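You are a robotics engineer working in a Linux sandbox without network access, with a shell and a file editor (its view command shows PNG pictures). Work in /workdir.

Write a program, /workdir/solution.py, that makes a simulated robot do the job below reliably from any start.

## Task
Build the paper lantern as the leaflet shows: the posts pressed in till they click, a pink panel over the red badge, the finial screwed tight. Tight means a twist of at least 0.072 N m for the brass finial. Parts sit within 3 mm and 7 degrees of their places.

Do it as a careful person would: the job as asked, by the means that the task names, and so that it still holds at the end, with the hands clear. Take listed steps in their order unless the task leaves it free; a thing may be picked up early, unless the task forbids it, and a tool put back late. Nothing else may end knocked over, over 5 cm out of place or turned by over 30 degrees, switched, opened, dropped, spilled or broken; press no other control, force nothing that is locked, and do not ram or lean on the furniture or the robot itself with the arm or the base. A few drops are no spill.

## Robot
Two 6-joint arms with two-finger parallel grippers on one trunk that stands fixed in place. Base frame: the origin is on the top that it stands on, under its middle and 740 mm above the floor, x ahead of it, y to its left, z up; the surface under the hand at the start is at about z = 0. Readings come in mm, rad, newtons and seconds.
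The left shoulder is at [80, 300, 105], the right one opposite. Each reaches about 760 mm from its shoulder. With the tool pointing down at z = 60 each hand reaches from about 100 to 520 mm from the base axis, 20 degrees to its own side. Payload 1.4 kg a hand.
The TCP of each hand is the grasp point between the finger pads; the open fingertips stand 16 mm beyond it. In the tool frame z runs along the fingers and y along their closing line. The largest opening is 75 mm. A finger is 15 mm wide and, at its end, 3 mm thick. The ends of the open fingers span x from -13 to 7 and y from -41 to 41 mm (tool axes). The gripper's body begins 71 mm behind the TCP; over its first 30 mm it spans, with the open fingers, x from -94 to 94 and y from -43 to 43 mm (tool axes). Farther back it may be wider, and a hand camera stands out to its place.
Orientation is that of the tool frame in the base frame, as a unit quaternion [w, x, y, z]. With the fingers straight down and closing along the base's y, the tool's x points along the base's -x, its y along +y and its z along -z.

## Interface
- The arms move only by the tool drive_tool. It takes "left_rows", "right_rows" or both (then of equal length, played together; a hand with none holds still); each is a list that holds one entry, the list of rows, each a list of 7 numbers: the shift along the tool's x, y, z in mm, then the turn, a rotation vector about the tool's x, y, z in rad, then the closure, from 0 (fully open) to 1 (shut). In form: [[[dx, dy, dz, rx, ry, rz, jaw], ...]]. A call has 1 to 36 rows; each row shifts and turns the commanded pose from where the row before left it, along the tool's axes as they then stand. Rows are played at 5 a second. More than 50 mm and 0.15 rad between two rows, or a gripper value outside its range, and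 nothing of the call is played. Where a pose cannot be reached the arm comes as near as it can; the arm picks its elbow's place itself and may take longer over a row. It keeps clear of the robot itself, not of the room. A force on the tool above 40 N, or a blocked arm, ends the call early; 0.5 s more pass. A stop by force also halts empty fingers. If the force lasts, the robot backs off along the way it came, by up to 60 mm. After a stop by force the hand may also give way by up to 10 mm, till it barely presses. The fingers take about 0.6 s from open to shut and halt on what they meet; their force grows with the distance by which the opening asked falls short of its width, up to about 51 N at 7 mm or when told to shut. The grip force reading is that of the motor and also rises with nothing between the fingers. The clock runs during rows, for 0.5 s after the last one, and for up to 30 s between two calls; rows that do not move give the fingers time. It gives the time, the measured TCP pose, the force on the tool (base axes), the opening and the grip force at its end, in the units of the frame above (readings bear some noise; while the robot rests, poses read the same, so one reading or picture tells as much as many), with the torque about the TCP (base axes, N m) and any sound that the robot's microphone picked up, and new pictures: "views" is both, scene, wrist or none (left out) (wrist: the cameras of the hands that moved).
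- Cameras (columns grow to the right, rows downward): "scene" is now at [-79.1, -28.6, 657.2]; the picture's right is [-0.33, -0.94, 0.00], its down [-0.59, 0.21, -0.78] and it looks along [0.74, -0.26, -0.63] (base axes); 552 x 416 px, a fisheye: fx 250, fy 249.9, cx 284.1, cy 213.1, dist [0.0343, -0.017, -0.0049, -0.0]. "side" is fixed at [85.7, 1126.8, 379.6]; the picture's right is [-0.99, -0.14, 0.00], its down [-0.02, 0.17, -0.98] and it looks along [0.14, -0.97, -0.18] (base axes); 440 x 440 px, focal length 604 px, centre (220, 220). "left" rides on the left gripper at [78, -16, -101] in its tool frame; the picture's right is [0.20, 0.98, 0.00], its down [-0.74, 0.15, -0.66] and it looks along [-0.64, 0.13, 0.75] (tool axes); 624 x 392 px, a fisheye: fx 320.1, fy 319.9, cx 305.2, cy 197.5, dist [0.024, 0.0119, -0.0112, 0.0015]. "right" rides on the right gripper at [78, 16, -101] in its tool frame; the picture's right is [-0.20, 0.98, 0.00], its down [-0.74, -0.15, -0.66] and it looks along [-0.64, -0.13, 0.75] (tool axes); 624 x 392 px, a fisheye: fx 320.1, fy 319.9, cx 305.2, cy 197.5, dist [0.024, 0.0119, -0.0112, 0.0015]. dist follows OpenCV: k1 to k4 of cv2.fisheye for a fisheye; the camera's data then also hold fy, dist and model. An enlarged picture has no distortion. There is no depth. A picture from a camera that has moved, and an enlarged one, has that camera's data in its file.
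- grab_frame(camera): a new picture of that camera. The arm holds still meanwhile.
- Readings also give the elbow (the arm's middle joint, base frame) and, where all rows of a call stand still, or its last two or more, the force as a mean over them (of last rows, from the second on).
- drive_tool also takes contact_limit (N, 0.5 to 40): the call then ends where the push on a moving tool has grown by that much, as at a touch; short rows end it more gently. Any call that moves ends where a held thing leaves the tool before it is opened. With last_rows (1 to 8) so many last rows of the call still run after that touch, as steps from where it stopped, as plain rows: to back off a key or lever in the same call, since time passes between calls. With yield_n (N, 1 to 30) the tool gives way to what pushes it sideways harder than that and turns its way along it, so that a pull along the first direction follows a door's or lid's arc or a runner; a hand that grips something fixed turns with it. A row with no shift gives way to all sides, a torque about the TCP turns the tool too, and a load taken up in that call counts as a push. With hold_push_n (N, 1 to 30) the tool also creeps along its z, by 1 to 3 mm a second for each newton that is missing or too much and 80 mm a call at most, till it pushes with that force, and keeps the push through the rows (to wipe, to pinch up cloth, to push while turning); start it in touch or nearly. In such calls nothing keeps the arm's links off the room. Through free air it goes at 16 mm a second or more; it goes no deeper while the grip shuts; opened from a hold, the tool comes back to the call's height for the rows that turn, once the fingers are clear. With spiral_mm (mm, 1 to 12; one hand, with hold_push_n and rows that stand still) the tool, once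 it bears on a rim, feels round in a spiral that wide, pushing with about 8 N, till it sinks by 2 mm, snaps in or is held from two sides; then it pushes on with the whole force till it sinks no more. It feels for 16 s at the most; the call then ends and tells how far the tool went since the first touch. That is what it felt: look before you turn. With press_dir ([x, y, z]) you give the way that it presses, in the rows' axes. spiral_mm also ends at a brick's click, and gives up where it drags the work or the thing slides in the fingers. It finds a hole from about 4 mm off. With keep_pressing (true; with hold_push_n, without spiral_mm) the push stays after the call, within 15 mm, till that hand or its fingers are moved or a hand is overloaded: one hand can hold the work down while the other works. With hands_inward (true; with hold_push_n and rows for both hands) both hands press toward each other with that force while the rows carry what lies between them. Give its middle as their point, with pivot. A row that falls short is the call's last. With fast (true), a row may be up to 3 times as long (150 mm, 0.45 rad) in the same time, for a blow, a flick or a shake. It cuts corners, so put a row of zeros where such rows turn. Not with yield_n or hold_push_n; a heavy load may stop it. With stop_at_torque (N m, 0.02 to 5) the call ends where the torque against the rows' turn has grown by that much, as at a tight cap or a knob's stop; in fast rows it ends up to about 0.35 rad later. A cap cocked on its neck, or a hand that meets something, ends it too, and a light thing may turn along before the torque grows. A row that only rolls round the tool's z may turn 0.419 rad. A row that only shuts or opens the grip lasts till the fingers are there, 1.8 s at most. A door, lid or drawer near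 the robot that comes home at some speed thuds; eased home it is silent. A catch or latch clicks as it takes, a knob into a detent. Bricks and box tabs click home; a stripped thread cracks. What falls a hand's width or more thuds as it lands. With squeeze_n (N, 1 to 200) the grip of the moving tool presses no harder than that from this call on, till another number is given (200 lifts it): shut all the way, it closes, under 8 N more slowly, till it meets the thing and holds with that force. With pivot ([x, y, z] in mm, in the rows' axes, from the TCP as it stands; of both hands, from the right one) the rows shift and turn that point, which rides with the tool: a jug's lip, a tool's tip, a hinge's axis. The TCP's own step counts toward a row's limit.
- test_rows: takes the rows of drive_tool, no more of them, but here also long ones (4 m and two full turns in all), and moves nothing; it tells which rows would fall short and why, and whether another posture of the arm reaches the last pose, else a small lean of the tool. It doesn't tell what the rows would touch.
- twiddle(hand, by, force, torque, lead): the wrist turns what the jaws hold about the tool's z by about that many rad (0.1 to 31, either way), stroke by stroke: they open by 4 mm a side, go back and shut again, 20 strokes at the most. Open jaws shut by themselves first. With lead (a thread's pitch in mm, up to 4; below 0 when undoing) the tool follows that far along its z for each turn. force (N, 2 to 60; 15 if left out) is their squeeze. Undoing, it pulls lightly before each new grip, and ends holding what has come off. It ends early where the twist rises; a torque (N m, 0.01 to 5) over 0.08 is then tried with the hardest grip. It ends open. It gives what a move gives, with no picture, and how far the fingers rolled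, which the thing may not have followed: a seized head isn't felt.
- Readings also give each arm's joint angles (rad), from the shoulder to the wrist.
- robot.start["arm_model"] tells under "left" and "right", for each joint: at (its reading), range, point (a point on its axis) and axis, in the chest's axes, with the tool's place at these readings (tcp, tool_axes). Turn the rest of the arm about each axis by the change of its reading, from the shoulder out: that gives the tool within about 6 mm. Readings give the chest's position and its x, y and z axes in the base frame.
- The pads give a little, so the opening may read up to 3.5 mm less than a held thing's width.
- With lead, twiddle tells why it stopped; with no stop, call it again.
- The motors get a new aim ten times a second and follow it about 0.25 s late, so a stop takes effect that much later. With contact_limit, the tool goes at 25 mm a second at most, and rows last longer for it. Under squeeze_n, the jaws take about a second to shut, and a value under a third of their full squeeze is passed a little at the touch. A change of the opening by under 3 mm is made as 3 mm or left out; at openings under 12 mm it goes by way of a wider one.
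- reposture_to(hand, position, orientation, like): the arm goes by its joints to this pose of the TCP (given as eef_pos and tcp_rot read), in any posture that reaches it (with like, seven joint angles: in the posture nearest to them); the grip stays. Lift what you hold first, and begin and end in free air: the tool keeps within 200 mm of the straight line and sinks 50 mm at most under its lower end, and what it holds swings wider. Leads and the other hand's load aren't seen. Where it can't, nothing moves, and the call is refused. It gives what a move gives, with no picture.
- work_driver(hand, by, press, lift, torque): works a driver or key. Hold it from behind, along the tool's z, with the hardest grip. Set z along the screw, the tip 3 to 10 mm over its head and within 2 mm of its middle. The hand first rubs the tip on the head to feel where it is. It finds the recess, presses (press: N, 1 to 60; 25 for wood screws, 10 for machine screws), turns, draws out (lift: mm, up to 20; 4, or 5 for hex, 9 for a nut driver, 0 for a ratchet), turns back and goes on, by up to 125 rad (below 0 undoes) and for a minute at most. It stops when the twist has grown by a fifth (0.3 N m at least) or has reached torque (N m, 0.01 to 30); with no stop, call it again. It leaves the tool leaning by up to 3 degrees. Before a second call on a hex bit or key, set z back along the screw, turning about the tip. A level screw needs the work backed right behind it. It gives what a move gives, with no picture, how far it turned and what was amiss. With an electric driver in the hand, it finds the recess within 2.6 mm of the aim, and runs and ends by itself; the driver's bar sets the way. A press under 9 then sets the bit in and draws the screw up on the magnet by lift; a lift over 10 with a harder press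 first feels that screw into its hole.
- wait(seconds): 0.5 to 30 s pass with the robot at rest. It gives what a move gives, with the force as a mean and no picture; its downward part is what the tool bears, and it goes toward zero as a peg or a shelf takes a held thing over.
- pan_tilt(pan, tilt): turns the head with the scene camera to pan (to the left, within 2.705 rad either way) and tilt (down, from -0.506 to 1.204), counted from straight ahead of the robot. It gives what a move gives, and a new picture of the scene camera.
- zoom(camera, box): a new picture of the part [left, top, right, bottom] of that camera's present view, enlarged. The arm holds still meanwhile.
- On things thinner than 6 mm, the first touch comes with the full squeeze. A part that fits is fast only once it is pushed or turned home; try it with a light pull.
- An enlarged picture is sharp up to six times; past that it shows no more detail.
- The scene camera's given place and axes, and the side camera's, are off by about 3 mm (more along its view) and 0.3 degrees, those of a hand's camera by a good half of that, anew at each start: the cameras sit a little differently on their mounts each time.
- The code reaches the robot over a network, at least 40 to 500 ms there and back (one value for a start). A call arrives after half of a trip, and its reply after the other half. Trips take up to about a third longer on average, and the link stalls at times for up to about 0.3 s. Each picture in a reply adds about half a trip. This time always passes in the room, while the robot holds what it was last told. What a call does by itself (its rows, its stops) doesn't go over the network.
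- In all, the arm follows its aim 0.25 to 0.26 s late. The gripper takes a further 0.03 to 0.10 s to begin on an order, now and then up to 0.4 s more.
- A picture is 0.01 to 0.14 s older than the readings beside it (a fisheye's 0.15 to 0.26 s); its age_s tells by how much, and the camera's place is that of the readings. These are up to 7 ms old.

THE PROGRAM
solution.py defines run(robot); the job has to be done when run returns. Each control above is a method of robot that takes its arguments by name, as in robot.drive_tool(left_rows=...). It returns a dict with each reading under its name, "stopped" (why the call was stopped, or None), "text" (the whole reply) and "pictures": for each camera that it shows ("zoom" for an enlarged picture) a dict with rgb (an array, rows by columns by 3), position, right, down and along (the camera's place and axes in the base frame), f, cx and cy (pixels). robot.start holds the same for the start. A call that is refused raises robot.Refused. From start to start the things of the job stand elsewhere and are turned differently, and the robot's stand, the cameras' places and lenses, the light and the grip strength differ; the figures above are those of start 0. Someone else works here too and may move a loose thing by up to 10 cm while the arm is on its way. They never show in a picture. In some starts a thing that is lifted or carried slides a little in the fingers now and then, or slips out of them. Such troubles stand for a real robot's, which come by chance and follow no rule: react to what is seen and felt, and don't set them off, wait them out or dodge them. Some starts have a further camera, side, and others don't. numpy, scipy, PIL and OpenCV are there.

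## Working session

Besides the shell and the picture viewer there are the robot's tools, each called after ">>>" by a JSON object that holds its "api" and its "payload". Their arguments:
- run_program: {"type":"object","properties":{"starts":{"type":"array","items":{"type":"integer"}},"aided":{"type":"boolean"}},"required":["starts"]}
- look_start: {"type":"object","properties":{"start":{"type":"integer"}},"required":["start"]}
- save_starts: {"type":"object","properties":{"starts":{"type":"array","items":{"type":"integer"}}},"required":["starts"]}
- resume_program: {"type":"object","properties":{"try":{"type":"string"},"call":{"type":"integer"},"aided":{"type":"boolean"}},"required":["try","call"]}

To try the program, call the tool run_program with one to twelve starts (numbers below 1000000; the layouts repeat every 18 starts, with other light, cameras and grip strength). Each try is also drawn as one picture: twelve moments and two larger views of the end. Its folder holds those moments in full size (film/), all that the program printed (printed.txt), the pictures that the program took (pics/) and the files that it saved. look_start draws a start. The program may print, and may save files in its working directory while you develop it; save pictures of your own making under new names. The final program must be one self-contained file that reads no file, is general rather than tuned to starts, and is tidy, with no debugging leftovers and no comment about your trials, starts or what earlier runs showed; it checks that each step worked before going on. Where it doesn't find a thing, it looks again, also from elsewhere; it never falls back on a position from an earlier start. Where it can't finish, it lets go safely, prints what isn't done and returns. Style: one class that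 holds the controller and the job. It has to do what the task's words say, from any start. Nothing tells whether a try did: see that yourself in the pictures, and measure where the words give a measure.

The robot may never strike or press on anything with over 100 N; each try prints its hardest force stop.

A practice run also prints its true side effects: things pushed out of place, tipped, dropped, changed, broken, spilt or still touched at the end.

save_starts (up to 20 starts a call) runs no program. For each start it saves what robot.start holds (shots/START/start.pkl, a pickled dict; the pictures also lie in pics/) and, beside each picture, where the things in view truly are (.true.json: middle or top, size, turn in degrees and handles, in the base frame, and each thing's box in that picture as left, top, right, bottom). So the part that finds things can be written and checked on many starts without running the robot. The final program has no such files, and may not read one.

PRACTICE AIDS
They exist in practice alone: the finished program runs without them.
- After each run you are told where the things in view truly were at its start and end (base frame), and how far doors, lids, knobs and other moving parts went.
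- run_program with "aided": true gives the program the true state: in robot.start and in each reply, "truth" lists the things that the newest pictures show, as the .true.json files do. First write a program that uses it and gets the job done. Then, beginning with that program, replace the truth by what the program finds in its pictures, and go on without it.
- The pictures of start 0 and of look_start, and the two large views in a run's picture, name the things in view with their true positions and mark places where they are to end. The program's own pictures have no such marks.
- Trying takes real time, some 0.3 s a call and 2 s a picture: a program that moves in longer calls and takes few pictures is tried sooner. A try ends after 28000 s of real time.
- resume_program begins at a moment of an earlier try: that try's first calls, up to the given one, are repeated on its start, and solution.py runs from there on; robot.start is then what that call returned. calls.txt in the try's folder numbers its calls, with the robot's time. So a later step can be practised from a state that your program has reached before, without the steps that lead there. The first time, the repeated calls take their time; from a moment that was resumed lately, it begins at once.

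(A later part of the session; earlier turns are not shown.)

```bash
cd /workdir && cat src/g_move.py src/h_plan.py src/i_hand.py src/j_place.py
```

```text
    # ------------------------------------------------------------ keeping clear

    def obstacles(self, skip=()):
        """The table, the far side with the leaflet and crockery, the side bounds and the parts."""
        blocks = [block(2000, 2000, -500, 0), block(300, 2000, 0, 145, (832, 0)),
                  (pose((512, 0, 0), (0, 29 * DEG, 0)) @ pose((50, 0, 155)), np.array([50, 2000, 155])),
                  block(2000, 100, 0, 1500, (0, self.right_bound - 100)),
                  block(50, 50, 0, 110), (pose((0, 0, 100), (0, -12 * DEG, 0)), np.array([35, 35, 700]))]
        if self.left_bound is not None:
            blocks.append(block(1000, 300, 0, 58, (1180, self.left_bound + 300)))
        if self.unseen():
            blocks.append(block(300, 2000, 0, 66, (400, 0)))
        for name, part in self.parts.items():
            if name not in skip:
                T = self.where(name)
                blocks += [(T @ B, half) for B, half in self.kinds[part.kind].blocks]
        return blocks + self.racks

    def clearance(self, arm, Q, hand, blocks, other_arm=True):
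        """The least free distance of the arm in each posture."""
        middles, radii = body_balls(arm.foot.local, Q, hand)
        gaps = [(distance_to_block(middles[:, 2:], *B) - radii[2:]).min(1) for B in blocks]
        own = length(middles[:, 18:, None] - middles[:, None, :6]) - radii[18:, None] - radii[:6]
        gaps.append(own.min((1, 2)) - 10)
        if other_arm:
            other = self.other(arm)
            theirs, sizes = body_balls(other.foot.local, self.posture(other), HAND_BULK)
            between_arms = length(middles[:, :, None] - theirs[0]) - radii[:, None] - sizes
            gaps.append(between_arms.min((1, 2)) - 25)
        return np.min(gaps, 0)

    def other(self, arm):
        return self.arms['left' if arm.side == 'right' else 'right']

    def hand_with_load(self, arm):
        hand = hand_balls(arm.side, max(arm.width, 75 * (1 - arm.jaw)))
        if arm.load:
            balls = self.kinds[arm.load.kind].balls
            hand = np.r_[hand, np.c_[apply(arm.load.local, balls[:, :3]), balls[:, 3]]]
        return hand

    def room(self, arm, Q):
        return joint_room(Q - arm.offset - arm.sag * weight_torques(np.nan_to_num(Q)))

    def find_way(self, arm, goal):
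        """Postures from here to the goal, joined by free straight moves of the joints."""
        ends = np.array([self.posture(arm), goal])
        hand = self.hand_with_load(arm)
        blocks = self.obstacles([arm.load.name] if arm.load else [])
        tight = self.clearance(arm, ends, hand, blocks)
        places = tool_at(arm.foot.local, ends)[:, :3, 3]

        def free(Q):
            away = length(tool_at(arm.foot.local, Q)[:, None, :3, 3] - places)
            need = np.minimum((np.minimum(.7 * tight, tight - 1) + .15 * away).min(1), 22)
            return self.clearance(arm, Q, hand, blocks) > need

        def distance(a, b):
            return length((a - b) * [450, 400, 300, 200, 170, 100])

        def leg_is_free(a, b):
            return free(np.linspace(a, b, 3 + int(distance(a, b) / 14))).all()

        if leg_is_free(*ends):
            return [goal]
        for spread in (.12, .3, .5):
            share = np.clip(self.random.uniform(-.4, 1.4, (70, 1)), 0, 1)
            lifts = self.random.uniform(0, 1, (70, 1)) * [0, -.4, -.2, 0, 0, 0]
            stops = ends[0] + share * (goal - ends[0]) + lifts + spread * self.random.normal(size=(70, 6))
            stops = np.clip(stops, JOINT_LOW + .06 + arm.offset, JOINT_HIGH - .06 + arm.offset)
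            stops = np.r_[ends, stops[free(stops)]]
            cost = distance(stops[:, None], stops) + 60
            cost[0, 1] = cost[1, 0] = np.inf
            proven = set()
            for _ in range(120):
                before, way = dijkstra(cost, indices=1, return_predecessors=True)[1], [0]
                if before[0] < 0:
                    break
                while way[-1] != 1:
                    way.append(before[way[-1]])
                for leg in zip(way, way[1:]):
                    if leg not in proven and not leg_is_free(*stops[list(leg)]):
                        cost[leg] = cost[leg[::-1]] = np.inf
                        break
                    proven.add(leg)
                else:
                    return list(stops[way[1:]])
        raise Setback(f'no free way for the {arm.side} arm')

    # ------------------------------------------------------------ moving

    def play(self, arm, aims, rest=1, **options):
        """Plays commanded poses, one a row, and then rests for some rows."""
        aims = [arm.aim, *aims]
        aims += aims[-1:] * rest
        for i in range(0, len(aims) - 1, 36):
            batch = aims[i:i + 37]
            rows = [[*map(float, gap(a, b)), float(arm.jaw)] for a, b in zip(batch, batch[1:])]
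            reply = self.take(self.robot.drive_tool(**{arm.side + '_rows': [rows]}, **options))
            arm.aim = batch[-1]
            if reply['stopped']:
                arm.aim, arm.way = tool_at(ARM_FOOT[arm.side], arm.q), np.zeros(6)
            if arm.load and (arm.width < arm.hold.width / 2 or 'left the tool' in reply['text']):
                name = arm.load.name
                self.lose(arm.load)
                raise Setback(f'the {name} has slipped from the fingers')
            if reply['stopped']:
                raise Setback(f'the {arm.side} arm was {reply["stopped"]}')
        return reply

    def follow(self, arm, Q, rest=1, push=0., **options):
        """Moves through true postures, one a row, leading each joint by its friction and play."""
        commands, last = [], self.posture(arm)
        for q in Q:
            arm.way = np.where(abs(q - last) > 4e-4, np.sign(q - last), arm.way)
            commands.append(q + (JOINT_LAG + JOINT_PLAY) * arm.way)
            last = q
        commands = np.array(commands) - self.misreading(arm, np.asarray(Q)) + arm.trim + push
        commands = np.clip(commands, JOINT_LOW, JOINT_HIGH)
        aims = []
        for T in tool_at(ARM_FOOT[arm.side], commands):
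            last = aims[-1] if aims else arm.aim
            step = gap(last, T)
            count = int(max(length(step[:3]) / 46, length(step[3:]) / .14)) + 1
            aims += [between(last, T, k / count) for k in range(1, count)] + [T]
        reply = self.play(arm, aims, rest, **options)
        arm.missed = Q[-1] - self.posture(arm)
        return reply

    def travel(self, arm, goal):
        """Goes to a true posture by a free way."""
        last, stops = self.posture(arm), self.find_way(arm, goal)
        for stop in stops:
            poses = tool_at(arm.foot.local, np.linspace(last, stop, 11))
            steps = np.array([gap(a, b) for a, b in zip(poses, poses[1:])])
            rows = 3 + int(12 * max(length(steps[:, :3]).max() / 40, length(steps[:, 3:]).max() / .125))
            share = np.linspace(0, 1, rows + 1)[1:, None]
            share -= np.sin(2 * np.pi * share) / (2 * np.pi) * .25
            arm.trim = arm.trim * .6
            self.follow(arm, last + share * (stop - last), rest=int(stop is stops[-1]))
            last = stop

    def line_to(self, arm, T, step):
        """The true postures along the straight way to a tool pose, a step apart."""
        here = self.where(arm.side)
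        away = gap(here, T)
        count = 1 + int(max(length(away[:3]), 120 * length(away[3:])) / step)
        Q = joints_for(arm.foot.local, np.array([between(here, T, (k + 1) / count)
                                                 for k in range(count)]))
        if self.room(arm, Q).min() < -.01:
            raise Setback(f'the {arm.side} arm cannot reach')
        return Q

    def reach(self, arm, T):
        return self.line_to(arm, T, 1e4)[0]

    def glide(self, arm, T, step=8, **options):
        return self.follow(arm, self.line_to(arm, T, step), **options)

    def settle(self, arm, goal, within, point=(0, 0, 0), tries=5):
        """Works the joints' friction off till this point of the tool is where the goal has it."""
        T = tool_at(arm.foot.local, goal)
        for _ in range(tries):
            here = self.where(arm.side)
            off = length((apply(here, point) - apply(T, point)) * [1, 1, .4])
            if off < within and length(gap(here, T)[3:]) < .012 * within:
                return
            arm.trim = np.clip(arm.trim + .5 * arm.missed, -.04, .04)
            self.follow(arm, [goal])

    def set_jaws(self, arm, opening, **options):
        arm.jaw = 1 - opening / 75
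        return self.play(arm, [], rest=2, **options)

    def draw_back(self, arm, wider=0):
        """Opens the hand that stands round a part and draws it back as far as it can."""
        hold, arm.hold = arm.hold, None
        self.set_jaws(arm, hold.opening + wider)
        backs = np.array([raised(-back) for back in np.linspace(0, hold.back, 8)[1:]])
        Q = joints_for(arm.foot.local, self.where(arm.side) @ backs)
        Q = Q[np.minimum.accumulate(self.room(arm, Q)) > -.01]
        if len(Q):
            self.follow(arm, Q)

    # ------------------------------------------------------------ choosing grips

    def grips(self, kind, tilts=None):
        """Ways to hold an upright part: the tool's pose in its frame, where to let go, a cost."""
        hold, corners = HOLDS[kind], np.concatenate(self.kinds[kind].shape.solids)
        best, least, most = tilts or hold.tilts
        grips = []
        for rank, (height, x, z, let_go) in enumerate(hold.spots):
            for tilt in range(least, most + 1, 4):
                G = raised(height) @ tool_turn(0, tilt * DEG) @ pose((-x, 0, -z))
                if apply(inv(G), corners)[:, 2].min() > -63:
                    cost = (best - tilt) * .3 if tilt < best else tilt - best
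                    grips += [(turn @ G, let_go, cost + 7 * rank) for turn in turns(hold.sides)]
        return grips

    def eased(self, arm, T, foot, most):
        """Postures for tool poses, leant outward round a part's foot as little as the wrist needs.

        Also returns by how much they lean.
        """
        outward = spin(2, np.arctan2(*(foot - arm.foot.local[:3, 3])[1::-1]))
        outward[:3, 3] = foot
        leans = np.linspace(0, most, 1 + int(np.ceil(most / (.75 * DEG))))
        Q = joints_for(arm.foot.local, outward @ spin(1, -leans) @ inv(outward) @ T[..., None, :, :])
        best = (np.minimum(self.room(arm, Q), .045) - .02 * leans).argmax(-1)
        return np.take_along_axis(Q, best[..., None, None], -2)[..., 0, :], leans[best]

    def strain(self, arm, Q):
        """A cost for postures near a joint limit or far out, where the arm is softest."""
        room = self.room(arm, Q)
        Q = np.nan_to_num(Q)
        strain = (150 * np.maximum(.12 - room, 0) + 25 * np.maximum(1.3 - Q[..., 2], 0) ** 2
                  + 10 * np.maximum(Q[..., 1], 0) ** 2 + 5 * Q[..., 4] ** 2 + Q[..., 5] ** 2)
        return np.where(room > .03, strain, np.inf)

    def plan(self, part, seat, sides=ARM_FOOT, tilts=None):
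        """The best arm, grip and turn of the seat for putting a part on this seat (a world pose)."""
        hold, seat_turns = HOLDS[part.kind], turns(self.kinds[part.kind].ways)
        G, let_go, cost = (np.array(v) for v in zip(*self.grips(part.kind, tilts)))
        T, back = self.where(part.name), raised(-hold.back)
        picks = np.stack([T @ G @ back, T @ G, raised(hold.lift) @ T @ G], 1)
        seats = seat @ seat_turns @ G[:, None]
        loose = seats.copy()
        loose[..., 2, 3] += let_go[:, None]
        heights = [hold.entry + HOVER] + [height for height, _ in hold.leeway[1:-1]]
        options = []
        for side in sides:
            arm = self.arms[side]
            Qa = joints_for(arm.foot.local, picks)
            down, leans = zip(*(self.eased(arm, raised(h) @ seats, seat[:3, 3] + h * UP,
                                           np.interp(h, *zip(*hold.leeway)) * DEG) for h in heights))
            Qb = np.stack([*down, joints_for(arm.foot.local, loose),
                           joints_for(arm.foot.local, loose @ back)], 2)
            strain = self.strain(arm, Qb).max(2) + leans[0] / DEG
            strain[strain > np.sort(strain, 1)[:, 1:2]] = np.inf
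            total = (cost + self.strain(arm, Qa).max(1))[:, None] + 1.5 * strain
            options += [(total[g, k], side, g, k, Qa[g], Qb[g, k])
                        for g, k in zip(*np.nonzero(np.isfinite(total)))]
        blocks = self.obstacles([part.name])
        best = None
        for total, side, g, k, Qa, Qb in sorted(options, key=lambda option: option[0])[:200]:
            if best and total > best.cost:
                break
            arm = self.arms[side]
            free = self.clearance(arm, np.r_[Qa, Qb], hand_balls(side, hold.opening), blocks, False).min()
            total += 3 * max(hold.free + 6 - free, 0)
            if free > hold.free and not (best and best.cost < total):
                best = Record(cost=total, arm=arm, grip=G[g], turn=seat_turns[k], let_go=let_go[g])
        return best
    # ------------------------------------------------------------ places for the arms

    def viewpoints(self, arm, point, near, far, margin):
        """Free postures from which the hand's camera sees the point over its fingers."""
        Q = self.random.uniform([-.7, -.6, .8, .5, -.7, -1.6], [.7, 1.1, 2.4, 1.45, .7, 1.6], (15000, 6))
        Q[:, 0] += np.arctan2(*(point - arm.foot.local[:3, 3])[1::-1])
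        C = tool_at(arm.foot.local, Q) @ arm.mount
        seen = np.einsum('nij,ni->nj', C[:, :3, :3], point - C[:, :3, 3])
        Q = Q[(length(seen) > near) & (length(seen) < far) & (unit(seen) @ unit(np.array([0, -.25, 1])) > .97)
              & (C[:, 2, 3] - point[2] > .65 * length(seen)) & (self.room(arm, Q) > .05)]
        if len(Q):
            Q = Q[self.clearance(arm, Q, self.hand_with_load(arm), self.obstacles()) > margin]
        return Q

    def park(self, arm, points, worth=1., berth=0):
        """Puts an arm where it hides the least of these points from the head, and keeps off them."""
        outward = 1 if arm.side == 'left' else -1
        Q = np.array([self.posture(arm)] + [
            (outward * swing, *rest, 0, 0) for swing in np.arange(-1.35, 2.1, .15)
            for rest in ((-.6, 1.9, 1.2), (-.2, 1.6, 1.3), (.15, 1.2, 1.3), (.55, .8, 1.2))])
        free = self.clearance(arm, Q, self.hand_with_load(arm), self.obstacles())
        middles, radii = body_balls(arm.foot.local, Q, HAND_BULK)
        eye, worth = self.head[:3, 3], worth * np.ones(len(points))
        cost = np.array([behind_balls(points - eye, balls - eye, radii + 15) @ worth
                         for balls in middles]) / worth.sum() * 100
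        cost += 1e3 * (free < min(free[0], 12)) + 5 * np.maximum(25 - free, 0)
        cost[1:] += 3 + 1.5 * length(Q[1:] - Q[0])
        if berth:
            nearest = (length(middles[:, 2:, None] - points) - radii[2:, None]).min((1, 2))
            cost += .5 * np.maximum(berth - nearest, 0)
        if cost.argmin():
            self.travel(arm, Q[cost.argmin()])

    def make_way(self, arm, *names):
        """Parks the other arm clear of this one's work between the named parts."""
        places = np.array([self.middle(name) for name in names])
        path = np.linspace(places[0], places[-1], 5)
        self.park(self.other(arm), np.concatenate([path + (60 * a, 60 * b, z) for a, b in CORNERS
                                                   for z in (0, 150)]), berth=200)

    def look(self, camera, names, radius=0):
        """Takes a picture and measures the named parts in it; tells for each if it is there."""
        picture = self.snap(camera, self.middle(names[0]), radius)
        return [self.measure(picture, name) for name in names]

    def calibrate(self, arm, views=4):
        """Learns an arm's errors by looking at the base from several postures."""
        seen = []
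        arm.jaw = 0
        for _ in range(2 * views):
            Q = self.viewpoints(arm, self.middle('base'), 190, 330, 25 if seen else 45)
            if not len(Q):
                continue
            merit = -length(Q - self.posture(arm))
            if seen:
                merit = .3 * merit + length((Q[:, None] - seen) * [2, 1.5, 1.5, 1.5, 1.5, .8]).min(1)
            self.travel(arm, Q[merit.argmax()])
            picture = self.snap(arm.side)
            if self.measure(picture, 'base', least=.62, tries=12):
                seen.append(self.posture(arm))
                self.read_badge(picture)
                for part in self.parts.values():
                    if part.kind in ('post', 'frame', 'roof', 'light') and part.parent != 'base':
                        self.measure(picture, part.name, least=.7, tries=1)
            if len(seen) == views:
                arm.calibrated = True
                return
        raise Setback(f'the {arm.side} camera does not find the base')

    # ------------------------------------------------------------ picking and placing

    def sight_loose(self, arm, part):
        """Measures a part before it is taken; if it is not there, it counts as lost."""
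        self.doubt(part, [1, 1, .3, .005, .005, .01], pose(part.local[:3, 3]))
        if not (self.look(arm.side, [part.name])[0] or self.look('scene', [part.name], 110)[0]):
            self.lose(part)
            raise Setback(f'the {part.name} is not where it was')

    def pick(self, part, arm, grip):
        hold = HOLDS[part.kind]
        back = raised(-hold.back)
        arm.jaw = 1 - hold.opening / 75
        self.travel(arm, self.reach(arm, self.where(part.name) @ grip @ back))
        self.sight_loose(arm, part)
        self.settle(arm, self.reach(arm, self.where(part.name) @ grip @ back), 4)
        arm.hold = hold
        self.glide(arm, self.where(part.name) @ grip)
        if self.look(arm.side, [part.name])[0] is False:
            self.sight_loose(arm, part)
        self.settle(arm, self.reach(arm, self.where(part.name) @ grip), 1.3)
        off = gap(grip, inv(self.where(part.name)) @ self.where(arm.side))
        self.set_jaws(arm, 0, squeeze_n=hold.squeeze)
        if abs(arm.width - hold.width) > min(4, hold.width / 2):
            self.lose(part)
            raise Setback(f'the {part.name} is not in the fingers')
        arm.load, part.buried, part.origin, self.heard = part, -20, self.where(arm.side), ''
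        self.attach(part, arm.side, inv(grip @ nudge(off * [1, 0, 1, 0, 1, 0])),
                    [1.2, .3, 1.2, .008, .04, .008], np.eye(4))
        self.glide(arm, raised(hold.lift) @ self.where(arm.side), step=5)

    def seat_of(self, part):
        return self.where('base') @ part.seat

    def off_seat(self, part):
        return gap(self.seat_of(part), self.where(part.name))

    def height(self, part):
        return self.off_seat(part)[2]

    def over_seat(self, arm, height, cant=0, shift=0):
        """The true posture that has the held part at this height over its seat.

        With a cant, that is the height of its lower corner, which is shifted outward.
        """
        part, side = arm.load, np.sign(cant)
        corner = pose((side * self.kinds[part.kind].shape.half[0], 0, 0))
        lead = self.seat_of(part) @ pose((*arm.aside + (side * shift, 0), height)) @ corner
        q = self.eased(arm, lead @ spin(1, cant) @ inv(part.local @ corner), lead[:3, 3], 16 * DEG)[0]
        if self.room(arm, q) < -.01:
            raise Setback(f'the {arm.side} arm cannot reach')
        return q

    def lower(self, arm, height, step=3):
        """Moves the held part up or down over its seat."""
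        here = self.height(arm.load)
        heights = np.linspace(here, height, 2 + int(abs(height - here) / step))[1:]
        self.follow(arm, [self.over_seat(arm, h) for h in heights])

    def sight_lantern(self, pictures):
        """Measures the lantern, which any touch may have shifted, and the frame on it."""
        base, frame = self.parts['base'], self.parts['frame']
        self.doubt(base, [.3, .3, 0, 0, 0, .004], base.local)
        seen = self.measure_movable(pictures, base, [5, 5, 0, 0, 0, .06], base.local)
        if False in seen and not any(seen):
            self.lose(base)
            raise Setback('the base is not where it was')
        if frame.parent == 'base':
            for picture in pictures:
                self.measure(picture, frame.name, tries=2)

    def sight_load(self, arm):
        """Measures the lantern and the held part, which may have slid, with two cameras."""
        part = arm.load
        point = (self.middle(part.name) + self.seat_of(part)[:3, 3]) / 2
        pictures = self.snap('scene', point, 125), self.snap(arm.side)
        self.sight_lantern(pictures)
        self.doubt(part, [.7, .05, .7, .001, .015, .001])
        twirl = .08 if arm.hold.sides > 4 else .005
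        return any(self.measure_movable(pictures, part, [5, .3, 5, .005, .08, twirl], np.eye(4)))

    def show_face(self, arm, q):
        """Measures the held panel near this posture, but turned so that the head sees its face."""
        Q = q + self.random.normal(size=(400, 6)) * [.1, .12, .12, .15, .35, .5]
        Q = Q[self.room(arm, Q) > .03]
        Q = np.r_[[q], Q[self.clearance(arm, Q, self.hand_with_load(arm), self.obstacles([arm.load.name])) > 12]]
        middles, radii = body_balls(arm.foot.local, Q, hand_balls(arm.side, arm.width))
        eye, P = self.head[:3, 3], tool_at(arm.foot.local, Q) @ arm.load.local
        faces = apply(P, [(x, 0, z) for x in (-36, 0, 36) for z in (0, 20, 40, 60)]) - eye
        shown = [(~behind_balls(face, balls - eye, radii + 4)).mean() for face, balls in zip(faces, middles)]
        merit = np.minimum(shown * abs((unit(faces.mean(1)) * P[:, :3, 1]).sum(1)), .45) - .1 * length(Q - q)
        if merit[0] < min(.35, merit.max()):
            self.travel(arm, Q[merit.argmax()])
            self.sight_load(arm)

    def bear_down(self, arm, force, rest=2):
        """Bears down on the held part where it belongs."""
        q = self.over_seat(arm, 0)
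        twists = joint_twists(arm.foot.local, q)
        foot = self.seat_of(arm.load)[:3, 3]
        torques = -force * 1e-3 * (twists[:3] + np.cross(twists[3:].T, foot).T)[2]
        self.follow(arm, [q], rest, push=torques / JOINT_STIFFNESS)

    def line_up(self, arm, height, within, *canted):
        """Comes down to this height over the seat till the part is in line.

        So the joints already run the way they will when it enters.
        """
        Q = [self.over_seat(arm, height + h, *canted) for h in (7, 7, 4.5, 2, 0)]
        goal = (tool_at(arm.foot.local, Q[-1]) @ arm.load.local)[:3, 3]
        for _ in range(5):
            self.follow(arm, Q)
            if length((self.where(arm.load.name)[:3, 3] - goal) * [1, 1, .3]) < within:
                return
            arm.trim = np.clip(arm.trim + .6 * arm.missed, -.04, .04)

    def drop_in(self, arm, aside):
        """Lowers the held part straight into its opening. Tells if it went in."""
        hold = arm.hold
        self.travel(arm, self.over_seat(arm, hold.entry + HOVER + 3))
        self.sight_load(arm)
        arm.aside = aside
        self.line_up(arm, hold.entry + 4, hold.within * .8)
        for deeper in (0, 7):
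            self.lower(arm, max(hold.entry - 11, 0) - deeper)
            if 'snap' in self.heard or self.height(arm.load) < max(hold.entry - 6, hold.entry / 2):
                return True
        return False

    def slot_in(self, arm, aside):
        """Puts one corner of the held panel into its groove, bears it against the groove's floor
        and rights the panel as it sinks. Tells if it went in.
        """
        part, top = arm.load, arm.hold.entry
        canted = self.seat_of(part) @ raised(top + HOVER) @ spin(1, np.array([-CANT, CANT]))
        cant = (-CANT, CANT)[self.room(arm, joints_for(arm.foot.local, canted @ inv(part.local))).argmax()]
        self.show_face(arm, self.over_seat(arm, top + HOVER + 5, cant))
        self.travel(arm, self.over_seat(arm, top + HOVER + 5, cant))
        self.sight_load(arm)
        arm.aside = aside
        self.line_up(arm, top + 4, arm.hold.within, cant, -2)
        way = [(-1, 1, -2), (2, 1, -2), (4.5, 1, -2), (5, 1, -2), (5.5, 1, 1), (6, 1, 3.5), (6, 1, 3.5),
               (8, .7, 3.5), (11, .45, 3), (14, .25, 2)]
        self.follow(arm, [self.over_seat(arm, top - depth, cant * share, shift) for depth, share, shift in way])
        return self.height(part) + 37 * abs(self.off_seat(part)[4]) < top - 3.5

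    def enter(self, arm):
        """Brings the held part into its opening, feeling a little to the sides if it is stopped."""
        part, hold = arm.load, arm.hold
        for aside in hold.within * np.array(FEELING):
            arm.aside = np.zeros(2)
            if length(self.off_seat(part)[:2]) < 30 and self.height(part) < hold.entry + HOVER:
                self.lower(arm, hold.entry + HOVER + 4, step=5)
            if (self.slot_in if part.kind == 'panel' else self.drop_in)(arm, aside):
                return
        raise Setback(f'the {part.name} does not go in', weight=3)

    def press_in(self, arm):
        """Bears down on the held post, harder and harder, till it clicks."""
        for force in (8, 13, 18, 24, 30, 36, 42):
            if 'snap' not in self.heard:
                self.bear_down(arm, force)
        self.bear_down(arm, 0)
        if 'snap' not in self.heard:
            raise Setback(f'the {arm.load.name} does not click')

    def sits_well(self, part, pictures):
        """Whether a part sits in its place, or None if it should show there and does not."""
        self.sight_lantern(pictures)
        seen = self.measure_movable(pictures, part, [2, 2, 6, .05, .05, .05], part.seat)
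        if False in seen and not any(seen):
            return None
        off = gap(part.seat, part.local)
        return length([*off[:2], max(off[2], 0)]) < 2.8 and length(off[3:]) < 6 * DEG

    def check_seat(self, arm, part):
        """Looks at a part that has been let go; in doubt, again with the arm out of the way."""
        place = self.middle(part.name)
        if self.sits_well(part, (self.snap('scene', place, 125), self.snap(arm.side))):
            return
        self.attach(part, 'base', part.seat, SEATED)
        self.make_way(self.other(arm), 'base')
        well = self.sits_well(part, [self.snap('scene', place, 125)])
        if well is None:
            self.lose(part)
            raise Setback(f'the {part.name} is not in its place')
        if not well:
            self.attach(part, None, self.where(part.name), [1, 1, 1, .01, .01, .02])
            raise Setback(f'the {part.name} sits badly')

    def place(self, arm):
        """Puts the held part on its seat, lets go and checks how it sits."""
        part, hold = arm.load, arm.hold
        if 'snap' not in self.heard:
            self.enter(arm)
        for height in [h for h in (82, 52, 26) if part.let_go + 9 < h < self.height(part)] + [part.let_go]:
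            self.lower(arm, height, step=5)
            if self.height(part) > height + 7 and 'snap' not in self.heard:
                raise Setback(f'the {part.name} sticks')
        if part.kind == 'post':
            self.press_in(arm)
        elif hold.press:
            self.bear_down(arm, hold.press)
            self.bear_down(arm, 0)
        arm.load = None
        self.attach(part, 'base', part.seat, SEATED)
        self.draw_back(arm)
        if part.kind != 'post':
            self.check_seat(arm, part)

    def put_back(self, arm):
        """Sets the held part down where it was taken."""
        part, hold = arm.load, arm.hold
        arm.aside = np.zeros(2)
        if part.seat is not None and length(self.off_seat(part)[:2]) < 30:
            self.lower(arm, hold.entry + HOVER + 4, step=5)
        over = self.reach(arm, raised(hold.lift) @ part.origin)
        self.travel(arm, over)
        self.settle(arm, over, 1)
        self.glide(arm, part.origin, step=4)
        self.lose(part)
        self.draw_back(arm)
```

```bash
cd /workdir && cat src/k_find.py src/l_finial.py src/m_job.py src/z_run.py
```

```text
    # ------------------------------------------------------------ finding the parts

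    def patches(self, picture, kind):
        """The places on the table where a patch of a part's colour and size shows, with a merit."""
        step, look, hides = 3, LOOKS[kind], self.hider(picture['node'], kind)
        grid = np.stack(np.meshgrid(np.arange(0, 600., step), np.arange(-800, 750., step),
                                    look.height), -1)[:, :, 0]
        points = apply(inv(self.where(picture['node'])), grid)
        mask = tinted(picture, project(picture, points), look.tints) & (points[..., 2] > 0)
        mask[mask] = ~hides(points[mask])
        near = cv2.GaussianBlur(mask.astype(np.float32), (0, 0), look.radius * .5 / step)
        r = int(2 * look.radius / step)
        padded = np.pad(near, r, 'edge')
        around = np.sort([np.roll(padded, np.int64(spot[:2]), (0, 1))[r:-r, r:-r]
                          for spot in ring(r, 0, sides=8)], 0)
        merit = near - around[:7].mean(0)
        x, y = grid[..., 0], grid[..., 1]
        peaks = (merit == cv2.dilate(merit, np.ones((15, 15)))) & (merit > .1)
        peaks &= (x < 535) & (y > -765) & ((x > 100) | (abs(abs(y) - 300) > 120))
        if self.left_bound is not None:
            peaks &= y < self.left_bound
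        return zip(merit[peaks], grid[peaks] * [1, 1, 0])

    def fit_loose(self, picture, kind, place):
        """The best fit of a loose part near this place; its merit counts edges and colour."""
        look, shape = LOOKS[kind], self.shape_of(kind)
        before = heading(self.where(kind)) if kind == 'base' and kind in self.lost else 0
        C, hides = self.where(picture['node']), self.hider(picture['node'], kind)
        view, trials = suited(picture, kind), []
        for stance in look.stances:
            T = inv(C) @ pose(place, (0, 0, before)) @ stance
            axes = adjoint(inv(stance) @ pose(stance[:3, 3]))
            reach = picture['f'] * (6 + .7 * look.radius) / length(T[:3, 3])
            T, merit = slide_onto_edges(view, shape, T, axes[:, :2] @ axes[:, :2].T, hides, reach)
            trials.append((merit, T, axes @ np.diag(look.doubt ** 2) @ axes.T))
        trials.sort(key=lambda trial: -trial[0])
        fits = [fit_outline(view, shape, T, spread, hides, 1) for _, T, spread in trials[:5]]
        fits = [fit for fit in fits if fit and fit.shown > 50]
        for fit in fits:
            rim, outward = fit.line.pixels[fit.line.rim], fit.line.normal[fit.line.rim]
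            inside, outside = (tinted(picture, rim + way * outward, look.tints) for way in (-4, 4))
            colour = (inside.sum() - outside.sum()) / max(len(rim), 1)
            fit.merit += .15 if shape.half[2] > 60 else .4 * min(colour, .6)
            fit.share = fit.line.size.sum() / outline(view, shape, fit.T, lambda points: np.zeros(len(points), bool)).size.sum()
            fit.T = C @ fit.T
        return max(fits, key=lambda fit: fit.merit, default=None)

    def confirm(self, picture, kind, place):
        """Fits a loose part near this place, closely; if it is there, it joins the estimate."""
        fit = self.fit_loose(picture, kind, place)
        shape, faint = self.shape_of(kind), self.kinds[kind].faint
        if not fit or fit.merit < .7 - faint:
            return False
        middle = self.hints[kind] = apply(fit.T, shape.middle)
        if picture['node'] == 'scene':
            picture = self.snap('scene', middle, 1.15 * length(shape.half) + 35)
            fit = self.fit_loose(picture, kind, place if kind == 'kit' else middle * [1, 1, 0])
        if not fit or fit.merit < .84 - faint or fit.share < .5:
            return False
        T, look = fit.T, LOOKS[kind]
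        self.add_part(kind, kind, T, np.r_[8, 8, look.doubt[2:]])
        if not self.measure(picture, kind) or (kind == 'kit' and not self.unpack_kit(picture)):
            self.parts.pop(kind, None)
            return False
        if kind == 'base':
            self.badge_seen &= any(part.kind == 'post' and part.parent == 'base'
                                   for part in self.parts.values())
            self.read_badge(picture)
        if kind == 'roof':
            if lean(T) < .03 and abs(T[2, 3] - BOARD) < 4:
                self.rests_on(kind, BOARD)
            if self.spare is None:
                self.spare = self.where(kind)[:3, 3]
            self.right_bound = min(self.right_bound, T[1, 3] - 290)
        if kind == 'finial' and lean(T) < .2 and self.spare is not None and length(T[:3, 3] - self.spare) < 40:
            self.rests_on(kind, self.spare[2])
        self.right_bound = min(self.right_bound, T[1, 3] - 120)
        return True

    def unpack_kit(self, picture):
        """Takes the posts and panels of their board as parts, if the panels' colours show."""
        kit, C = self.where('kit'), self.where(picture['node'])
        sorts = []
        for x in RACK_PLACES:
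            rim = apply(inv(C) @ kit, [(x + 2, 112 + y, z) for y in (-32, 32) for z in range(92, 114, 3)])
            pink, green = (tinted(picture, project(picture, rim), [tint]).sum() for tint in (PINK, GREEN))
            sorts.append('pink panel' if pink > green else 'green panel' if green > pink else None)
        left_over = [sort for sort in ('pink panel', 'green panel') if sorts.count(sort) < 2]
        if sorts.count(None) == len(left_over) == 1:
            sorts[sorts.index(None)] = left_over[0]
        if not sorts.count('pink panel') == sorts.count('green panel') == 2:
            return False
        del self.parts['kit']
        self.left_bound = kit[1, 3] + 200
        self.racks = [(kit @ T, half) for T, half in
                      [block(150, 120, 0, 8, (0, 72)), block(142, 14, 0, 24)]
                      + [block(11, 34, 0, 27, (x, 112)) for x in RACK_PLACES]]
        for k, (x, sort) in enumerate(zip(RACK_PLACES, sorts), 1):
            post = self.add_part(f'post {k}', 'post', pose((x, 0, 12)), [.7, .7, .5, .01, .01, .02], 'kit')
            post.buried, post.home = 26, post.local
            panel = self.add_part(f'{sort} {k}', 'panel', pose((x, 112, 8), (0, 0, -np.pi / 2)),
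                                  [.8, 1.5, .5, .01, .04, .02], 'kit')
            panel.buried, panel.home, panel.sort = 29, panel.local, sort
        return True

    def read_badge(self, picture):
        """Turns the base's frame so that its badge is on the -y side, once the badge shows."""
        if self.badge_seen:
            return
        base = self.parts['base']
        spots = [(x, -56.5, z) for x in range(-15, 16, 5) for z in (12, 15, 18)]
        for turn in turns(4):
            T = inv(self.where(picture['node'])) @ base.local @ turn
            facing = inv(T)[1, 3] < -80
            if facing and tinted(picture, project(picture, apply(T, spots)), [RED]).mean() > .4:
                A = adjoint(inv(turn))
                base.local, self.badge_seen = base.local @ turn, True
                self.covariance[base.states] = A @ self.covariance[base.states]
                self.covariance[:, base.states] = self.covariance[:, base.states] @ A.T
                return

    def search_pictures(self, pictures, kinds):
        """Looks for the kinds in the pictures. Returns the missing ones."""
        missing = []
        for kind in kinds:
            found = sorted(((merit, k, place) for k, picture in enumerate(pictures)
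                            for merit, place in self.patches(self.recall(picture), kind)),
                           key=lambda patch: -patch[0])
            found = [(k, place) for _, k, place in found[:6]]
            if kind == 'base' and kind in self.lost:
                spots = self.lost[kind] * [1, 1, 0] + ([(0, 0, 0)] + ring(65, 0, sides=6))
                found = [(k, spot) for spot in spots for k in range(len(pictures))] + found
            if not any(self.confirm(self.recall(pictures[k]), kind, place) for k, place in found):
                missing.append(kind)
        return missing

    def find(self, kinds, near=None):
        """Looks for loose parts over the table, round after round with the arms elsewhere."""
        table = np.array([(x, y, 20.) for x in range(70, 520, 30) for y in range(-720, 620, 30)])
        worth = np.ones(len(table)) if near is None else .01 + (length(table - near) < 150)
        for round_ in range(6):
            self.hints = {}
            if self.left_bound is not None:
                worth *= table[:, 1] < self.left_bound
            for arm in self.arms.values():
                self.park(arm, table, worth)
            shown = ~self.hider('scene', None)(apply(inv(self.where('scene')), table))
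            pictures, least = [], .1 * worth[shown].sum()
            for y in (-500, -180, 150, 450):
                tile = shown & (abs(table[:, 1] - y) < 225)
                if worth[tile & (abs(table[:, 1] - y) < 165)].sum() > least:
                    pictures.append((self.snap('scene', np.array([290., y, 30]), 270), tile))
            for _, tile in pictures:
                worth[tile] *= .1
            kinds = self.search_pictures([picture for picture, _ in pictures], kinds)
            worth /= worth.sum()
            for kind in set(kinds) & set(self.hints):
                around = length(table - self.hints[kind]) < LOOKS[kind].radius + 35
                worth += .5 * around / max(around.sum(), 1)
            if kinds and round_ > 1 and 'base' in self.parts:
                spot = table[np.argmax(worth * self.random.uniform(.7, 1, len(worth)))]
                worth[length(table - spot) < 120] *= .3
                kinds = self.search_pictures(self.peer_at(spot), kinds)
            if not kinds:
                return
        raise Setback('cannot find the ' + ', the '.join(kinds), weight=3)

    def find_again(self, part, near):
        """Looks for a lost part: one from the board first where it stood, then over the table."""
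        if part.kind in LOOKS:
            return self.find([part.kind], near)
        sort = part.sort
        for arm in self.arms.values():
            self.park(arm, apply(self.where('kit') @ part.home, self.kinds[part.kind].balls[:, :3]))
        self.add_part(part.name, part.kind, part.home, [2, 2, 1, .02, .04, .03], 'kit')
        part.sort, part.buried = sort, 28
        if not self.look('scene', [part.name], 110)[0]:
            del self.parts[part.name]
            raise Setback(f'cannot find the {part.name}', weight=4)

    def peer_at(self, point):
        """Pictures of a place from the hand that is nearer to it."""
        arm = self.arms['left' if point[1] > 0 else 'right']
        if not arm.calibrated:
            self.make_way(arm, 'base')
            self.calibrate(arm)
        Q = self.viewpoints(arm, point, 200, 400, 30)
        if arm.load or not len(Q):
            return []
        arm.jaw = 0
        self.travel(arm, Q[length(Q - self.posture(arm)).argmin()])
        return [self.snap(arm.side)]

    def survey(self):
        """Lifts the hands over whatever may stand on the table, and finds the parts."""
        if not self.racks:
            self.racks = [block(200, 2000, 0, 142, (350, 0))]
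            for arm in self.arms.values():
                lifts = np.linspace(0, .3, 5)[1:, None] * [0, 1, 0, 0, 0, 0]
                self.follow(arm, self.posture(arm) - lifts, 0)
        self.find(self.unseen())

    def unseen(self):
        seen = [*self.parts, *self.lost] + ['kit'] * (self.left_bound is not None)
        return [kind for kind in LOOKS if kind not in seen]

    # ------------------------------------------------------------ the finial

    def plan_stand_up(self, part):
        """An arm, a grip on the lying finial and a pose over the spare place, most upright.

        If it cannot be set upright, it is laid there with its knob toward the arm.
        """
        hold, T = HOLDS[part.kind], self.where(part.name)
        back, up = raised(-hold.back), raised(hold.lift)
        G = np.array([raised(9) @ tool_turn(flip * np.pi, (-1) ** flip * tilt * DEG) @ raised(-8)
                      for tilt in range(44, 130, 4) for flip in (0, 1)])
        tips = np.repeat([0, 10, 20, 30, 90], 24)
        P = (pose(self.spare + UP) @ np.tile(turns(24), (5, 1, 1))
             @ pose((12, 0, 0)) @ spin(1, tips * DEG) @ pose((-12, 0, 0)))
        slants = np.array([0, -7, 7, -14, 14])
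        rolls = spin(2, np.arctan2(-T[2, 1], -T[2, 0]) + slants * DEG)
        picks = T @ rolls @ G[:, None] @ raised(0)
        picks[..., 2, 3] += abs(slants) * .3
        puts = P @ G[:, None]
        blocks, best = self.obstacles([part.name]), None

        def costs(arm, T, floor):
            Q = joints_for(arm.foot.local, np.stack([T, T @ back, up @ T], 1))
            cost, hand = self.strain(arm, Q).max(1), hand_balls(arm.side, 34)
            for k in np.argsort(cost)[:min(40, np.isfinite(cost).sum())]:
                bulk, tips = (self.clearance(arm, Q[k], balls, blocks + [ground(floor)], False).min()
                              for balls in (hand[:36], hand))
                yield (cost[k] + 3 * max(12 - bulk, 0) if bulk > 4 and tips > -1.5 else np.inf), k

        for arm in self.arms.values():
            toward = P[:, :2, 2] @ unit(arm.foot.local[:2, 3] - self.spare[:2])
            awkward = .5 * tips + (tips == 90) * (90 - 30 * toward)
            for g in range(len(G)):
                take, r = min(((cost + 1.5 * abs(slants[r]), r) for cost, r
                               in costs(arm, picks[g], self.foot_of(part))), default=(np.inf, 0))
                if take < (best.cost if best else np.inf):
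                    total, k = min(((take + cost + awkward[k], k) for cost, k
                                    in costs(arm, puts[g], self.spare)), default=(np.inf, 0))
                    if total < (best.cost if best else np.inf):
                        best = Record(cost=total, arm=arm, grip=inv(T) @ picks[g, r],
                                      goal=P[k] @ inv(rolls[r]))
        return best

    def foot_of(self, part):
        """The lowest point of a part."""
        corners = apply(self.where(part.name), np.concatenate(self.kinds[part.kind].shape.solids))
        return corners[corners[:, 2].argmin()]

    def stand_up(self, part):
        plan, hold = self.plan_stand_up(part), HOLDS[part.kind]
        if not plan:
            raise Setback(f'no arm can take the {part.name}')
        arm = plan.arm
        if not self.ready(arm, part):
            return
        self.pick(part, arm, plan.grip)
        T = plan.goal @ inv(part.local)
        self.travel(arm, self.reach(arm, raised(hold.lift) @ T))
        self.glide(arm, raised(4) @ T, step=4)
        self.settle(arm, self.reach(arm, raised(4) @ T), 2)
        for sink in (2, 4, 6):
            if self.foot_of(part)[2] > self.spare[2] + .5:
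                self.glide(arm, raised(-sink) @ T, step=2)
        self.lose(part)
        self.draw_back(arm, wider=10)
        if self.confirm(self.snap(arm.side), part.kind, self.spare * [1, 1, 0]):
            del self.lost[part.name]

    def on_rod(self, height):
        return apply(self.where('frame'), (0, 0, 62 - ROD_TOP + height))

    def round_rod(self, strokes, headings, height):
        """The postures that hold the finial at this height of the rod from these headings."""
        level, x, z, _ = HOLDS['finial'].spots[0]
        return joints_for(strokes.arm.foot.local, pose(self.on_rod(height + level))
                          @ tool_turn(np.asarray(headings), strokes.tilt * DEG) @ pose((-x, 0, -z)))

    def plan_strokes(self):
        """Arms and tilts of the tool, best first, with the headings they sweep clockwise."""
        blocks, plans = self.obstacles(['finial', 'roof', 'frame']), []
        for arm in self.arms.values():
            outward = np.arctan2(*(self.on_rod(0) - arm.foot.local[:3, 3])[1::-1])
            headings = outward + np.arange(60, -61, -5) * DEG
            for tilt in range(16, 49, 4):
                plan = Record(arm=arm, tilt=tilt)
                Q = self.round_rod(plan, headings, ROD_TOP + HOVER)
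                easy = self.room(arm, Q) > .045
                if easy.any():
                    easy[easy] = self.clearance(arm, Q[easy], hand_balls(arm.side, 40), blocks, False) > 8
                if easy.sum() > 8:
                    plan.cost = 300 / easy.sum() + .5 * tilt + .5 * self.strain(arm, Q[easy]).mean()
                    plan.headings = np.linspace(*headings[easy][[0, -1]], 2 + int(easy.sum() * .6))
                    plans.append(plan)
        return sorted(plans, key=lambda plan: plan.cost)

    def sight_finial(self, arm):
        """Measures the lantern and, closely, the finial on it."""
        self.doubt(self.parts['base'], [.3, .3, 0, 0, 0, .005], self.where('base'))
        self.doubt(self.parts['roof'], [.5, .5, 0, 0, 0, .01])
        self.look('scene', ['roof', 'base', 'frame'], 140)
        return self.look(arm.side, ['finial', 'roof'], 45)[0]

    def set_on_rod(self, arm, strokes):
        """Sets the held finial on the rod, and knows it by the height that it sinks to."""
        part, grip = arm.load, inv(arm.load.local)
        turn = strokes.headings[0] - heading(self.where('base')) - np.arctan2(grip[1, 2], grip[0, 2])
        part.seat = pose(apply(inv(self.where('base')), self.on_rod(0)), (0, 0, turn))
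        arm.aside = 5.5 * unit(grip[:2, 1])
        self.travel(arm, self.over_seat(arm, ROD_TOP + HOVER + 5))
        self.doubt(part, [1, .1, 1, .004, .03, .004])
        for aside in [arm.aside] + FEELING:
            if not self.sight_finial(arm):
                raise Setback('the finial has moved in the fingers')
            arm.aside = np.array(aside, float)
            self.line_up(arm, ROD_TOP + 4, .7 + .2 * length(arm.aside))
            self.lower(arm, 1)
            self.look(arm.side, ['roof', 'finial'])
            if length(arm.aside) > 5:
                self.rests_on('finial', 62, 'frame', level=1)
            elif self.height(part) < ROD_TOP - 1.1:
                return
            self.lower(arm, ROD_TOP + HOVER)
        raise Setback('the finial does not go on the rod')

    def stroke(self, strokes, height):
        """Turns the gripped finial by one stroke and lets go. Tells if it ran freely."""
        arm = strokes.arm
        try:
            self.follow(arm, self.round_rod(strokes, strokes.headings, height - 2), stop_at_torque=.09)
            return True
        except Setback:
            return False
        finally:
            self.set_jaws(arm, 33)

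    def grip_on_rod(self, strokes, start, height, squeeze):
        """Swings the open hand round the finial to a heading and grips it there."""
        arm = strokes.arm
        now = start + wrap(np.arctan2(*self.where(arm.side)[1::-1, 2]) - start)
        Q = self.round_rod(strokes, np.linspace(now, start, 2 + int(abs(start - now) / .13)), height + .5)
        self.follow(arm, Q)
        self.settle(arm, Q[-1], 1.3)
        if squeeze:
            self.set_jaws(arm, 0, squeeze_n=squeeze)
            if abs(arm.width - HOLDS['finial'].width) > 3:
                raise Setback('the finial is not in the fingers')

    def twist_at(self, strokes, heading, height):
        """Turns to this heading; returns the torque that the hand then reads round the rod."""
        arm = strokes.arm
        reply = self.follow(arm, self.round_rod(strokes, [heading], height), rest=2)
        lever = (self.where(arm.side)[:3, 3] - self.on_rod(0)) / 1000
        return reply[arm.side + '_wrist_torque'][2] + np.cross(lever, arm.force)[2]

    def tighten(self, strokes, height):
        """Turns in small steps till the twist, less that of the empty hand, is well over the mark."""
        start, *headings = strokes.headings.mean() + np.arange(12, -13, -3) * DEG
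        self.grip_on_rod(strokes, start, height, 0)
        idle = np.mean([self.twist_at(strokes, heading, height) for heading in headings[:6]][1:])
        for squeeze in (28, 38):
            self.grip_on_rod(strokes, start, height, squeeze)
            twists = [0]
            for heading in headings:
                twists.append(self.twist_at(strokes, heading, height - 3) - idle)
                if min(twists[-2:]) > 1.5 * TIGHT:
                    break
            self.set_jaws(strokes.arm, 33)
            if min(twists[-2:]) > 1.5 * TIGHT or max(twists) < TIGHT:
                return max(twists) > TIGHT
        return False

    def screw_down(self, strokes):
        """Works the finial down the rod from the open hand that stands round it, till it is tight."""
        arm, part = strokes.arm, self.parts['finial']
        fall = PITCH * abs(strokes.headings[0] - strokes.headings[-1]) / (2 * np.pi)
        for count in range(int(1.6 * ROD_TOP / fall)):
            if count % 4 == 0:
                self.doubt(part, [.3, .3, .7, .005, .005, 0])
                if self.sight_finial(arm) is False:
                    raise Setback('the finial is not on the rod')
            height = max(self.height(part), 0)
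            self.grip_on_rod(strokes, strokes.headings[0], height, 18)
            if self.stroke(strokes, height) and self.height(part) > -.6:
                part.local = part.local @ raised(-fall)
            elif height < 2 and self.tighten(strokes, 0):
                part.local[2, 3] = part.seat[2, 3]
                return
        raise Setback('the finial does not get tight')

    def fit_finial(self):
        """Takes the next step with the finial: stands it up, takes it, sets it on or screws it down."""
        part, hold = self.parts['finial'], HOLDS['finial']
        if part.parent is None and lean(self.where('finial')) > .5:
            return self.stand_up(part)
        if part.parent is None:
            for self.strokes in self.plan_strokes():
                plan = self.plan(part, pose(self.on_rod(0)), [self.strokes.arm.side], [self.strokes.tilt] * 3)
                if plan:
                    return self.ready(plan.arm, part) and self.pick(part, plan.arm, plan.grip)
            raise Setback('no arm can put the finial on the rod')
        strokes, arm = self.strokes, self.strokes.arm
        if arm.load:
            self.set_on_rod(arm, strokes)
            arm.load = None
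            self.attach(part, 'base', part.seat @ raised(self.height(part)), [.3, .3, .5, .01, .01, .02])
            self.stroke(strokes, self.height(part) - 1)
        else:
            T = tool_at(arm.foot.local, self.round_rod(strokes, strokes.headings[0], self.height(part)))
            arm.jaw = 1 - hold.opening / 75
            self.travel(arm, self.reach(arm, T @ raised(-hold.back)))
            self.sight_finial(arm)
            arm.hold = hold
            self.glide(arm, T)
        self.screw_down(strokes)
        self.tight = True

    # ------------------------------------------------------------ the job

    def open_seats(self, sort):
        taken = [part.seat[:3, 3] for part in self.parts.values() if part.parent == 'base']
        return [seat for seat in dict(STEPS)[sort]
                if not any(length(seat[:3, 3] - place) < 1 for place in taken)]

    def choose(self, sort):
        """The open seat that is hardest to reach, with the best part and plan for it."""
        loose = [part for part in self.parts.values() if part.sort == sort and part.parent != 'base']
        seats, choices = self.open_seats(sort), []
        for part in loose:
            if part.parent is None and part.seat is not None and length(self.off_seat(part)[:2]) < 10:
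                loose, seats = [part], [part.seat]
        for seat in seats:
            plans = [(self.plan(part, self.where('base') @ seat), part) for part in loose]
            plans = [(plan, part, seat @ plan.turn) for plan, part in plans if plan]
            if plans:
                choices.append(min(plans, key=lambda choice: choice[0].cost))
        if not choices:
            raise Setback(f'no arm can put a {sort} in its place')
        return max(choices, key=lambda choice: choice[0].cost)

    def ready(self, arm, part):
        """Clears the way for an arm. Tells if it knows its errors; if not, it learns them now."""
        self.make_way(arm, part.name, 'base')
        if arm.calibrated:
            return True
        self.calibrate(arm)
        return False

    def fit_next(self, sort):
        for arm in self.arms.values():
            if arm.load:
                return self.place(arm)
        plan, part, seat = self.choose(sort)
        if self.ready(plan.arm, part):
            part.seat, part.let_go = seat, plan.let_go
            self.pick(part, plan.arm, plan.grip)

    def recover(self):
        """Frees the empty hands and looks for what is lost."""
        for arm in self.arms.values():
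            if arm.hold and not arm.load:
                self.draw_back(arm)
        for name, place in list(self.lost.items()):
            self.find_again(self.nodes[name], place)
            del self.lost[name]

    def persist(self, step, done):
        """Repeats a step till it is done, through some setbacks."""
        setbacks = 0
        while self.lost or not done():
            try:
                self.recover()
                if not done():
                    step()
            except Setback as setback:
                print(setback)
                setbacks += setback.weight
                if setbacks > 7:
                    raise

    def build(self):
        self.persist(self.survey, lambda: not self.unseen())
        for sort, _ in STEPS:
            self.persist(lambda: self.fit_next(sort), lambda: not self.open_seats(sort))
        self.persist(self.fit_finial, lambda: self.tight)

    def stand_clear(self, arm):
        if arm.load:
            self.put_back(arm)
        if arm.hold:
            self.draw_back(arm)
        if 'base' in self.parts:
            self.make_way(self.other(arm), 'base')

    def run(self):
        try:
            self.build()
            print('The lantern is built.')
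        except Setback as setback:
            print('The lantern is not finished:', setback)
        for arm in self.arms.values():
            try:
                self.stand_clear(arm)
            except Setback as setback:
                print(setback)
def run(robot):
    LanternBuilder(robot).run()
```

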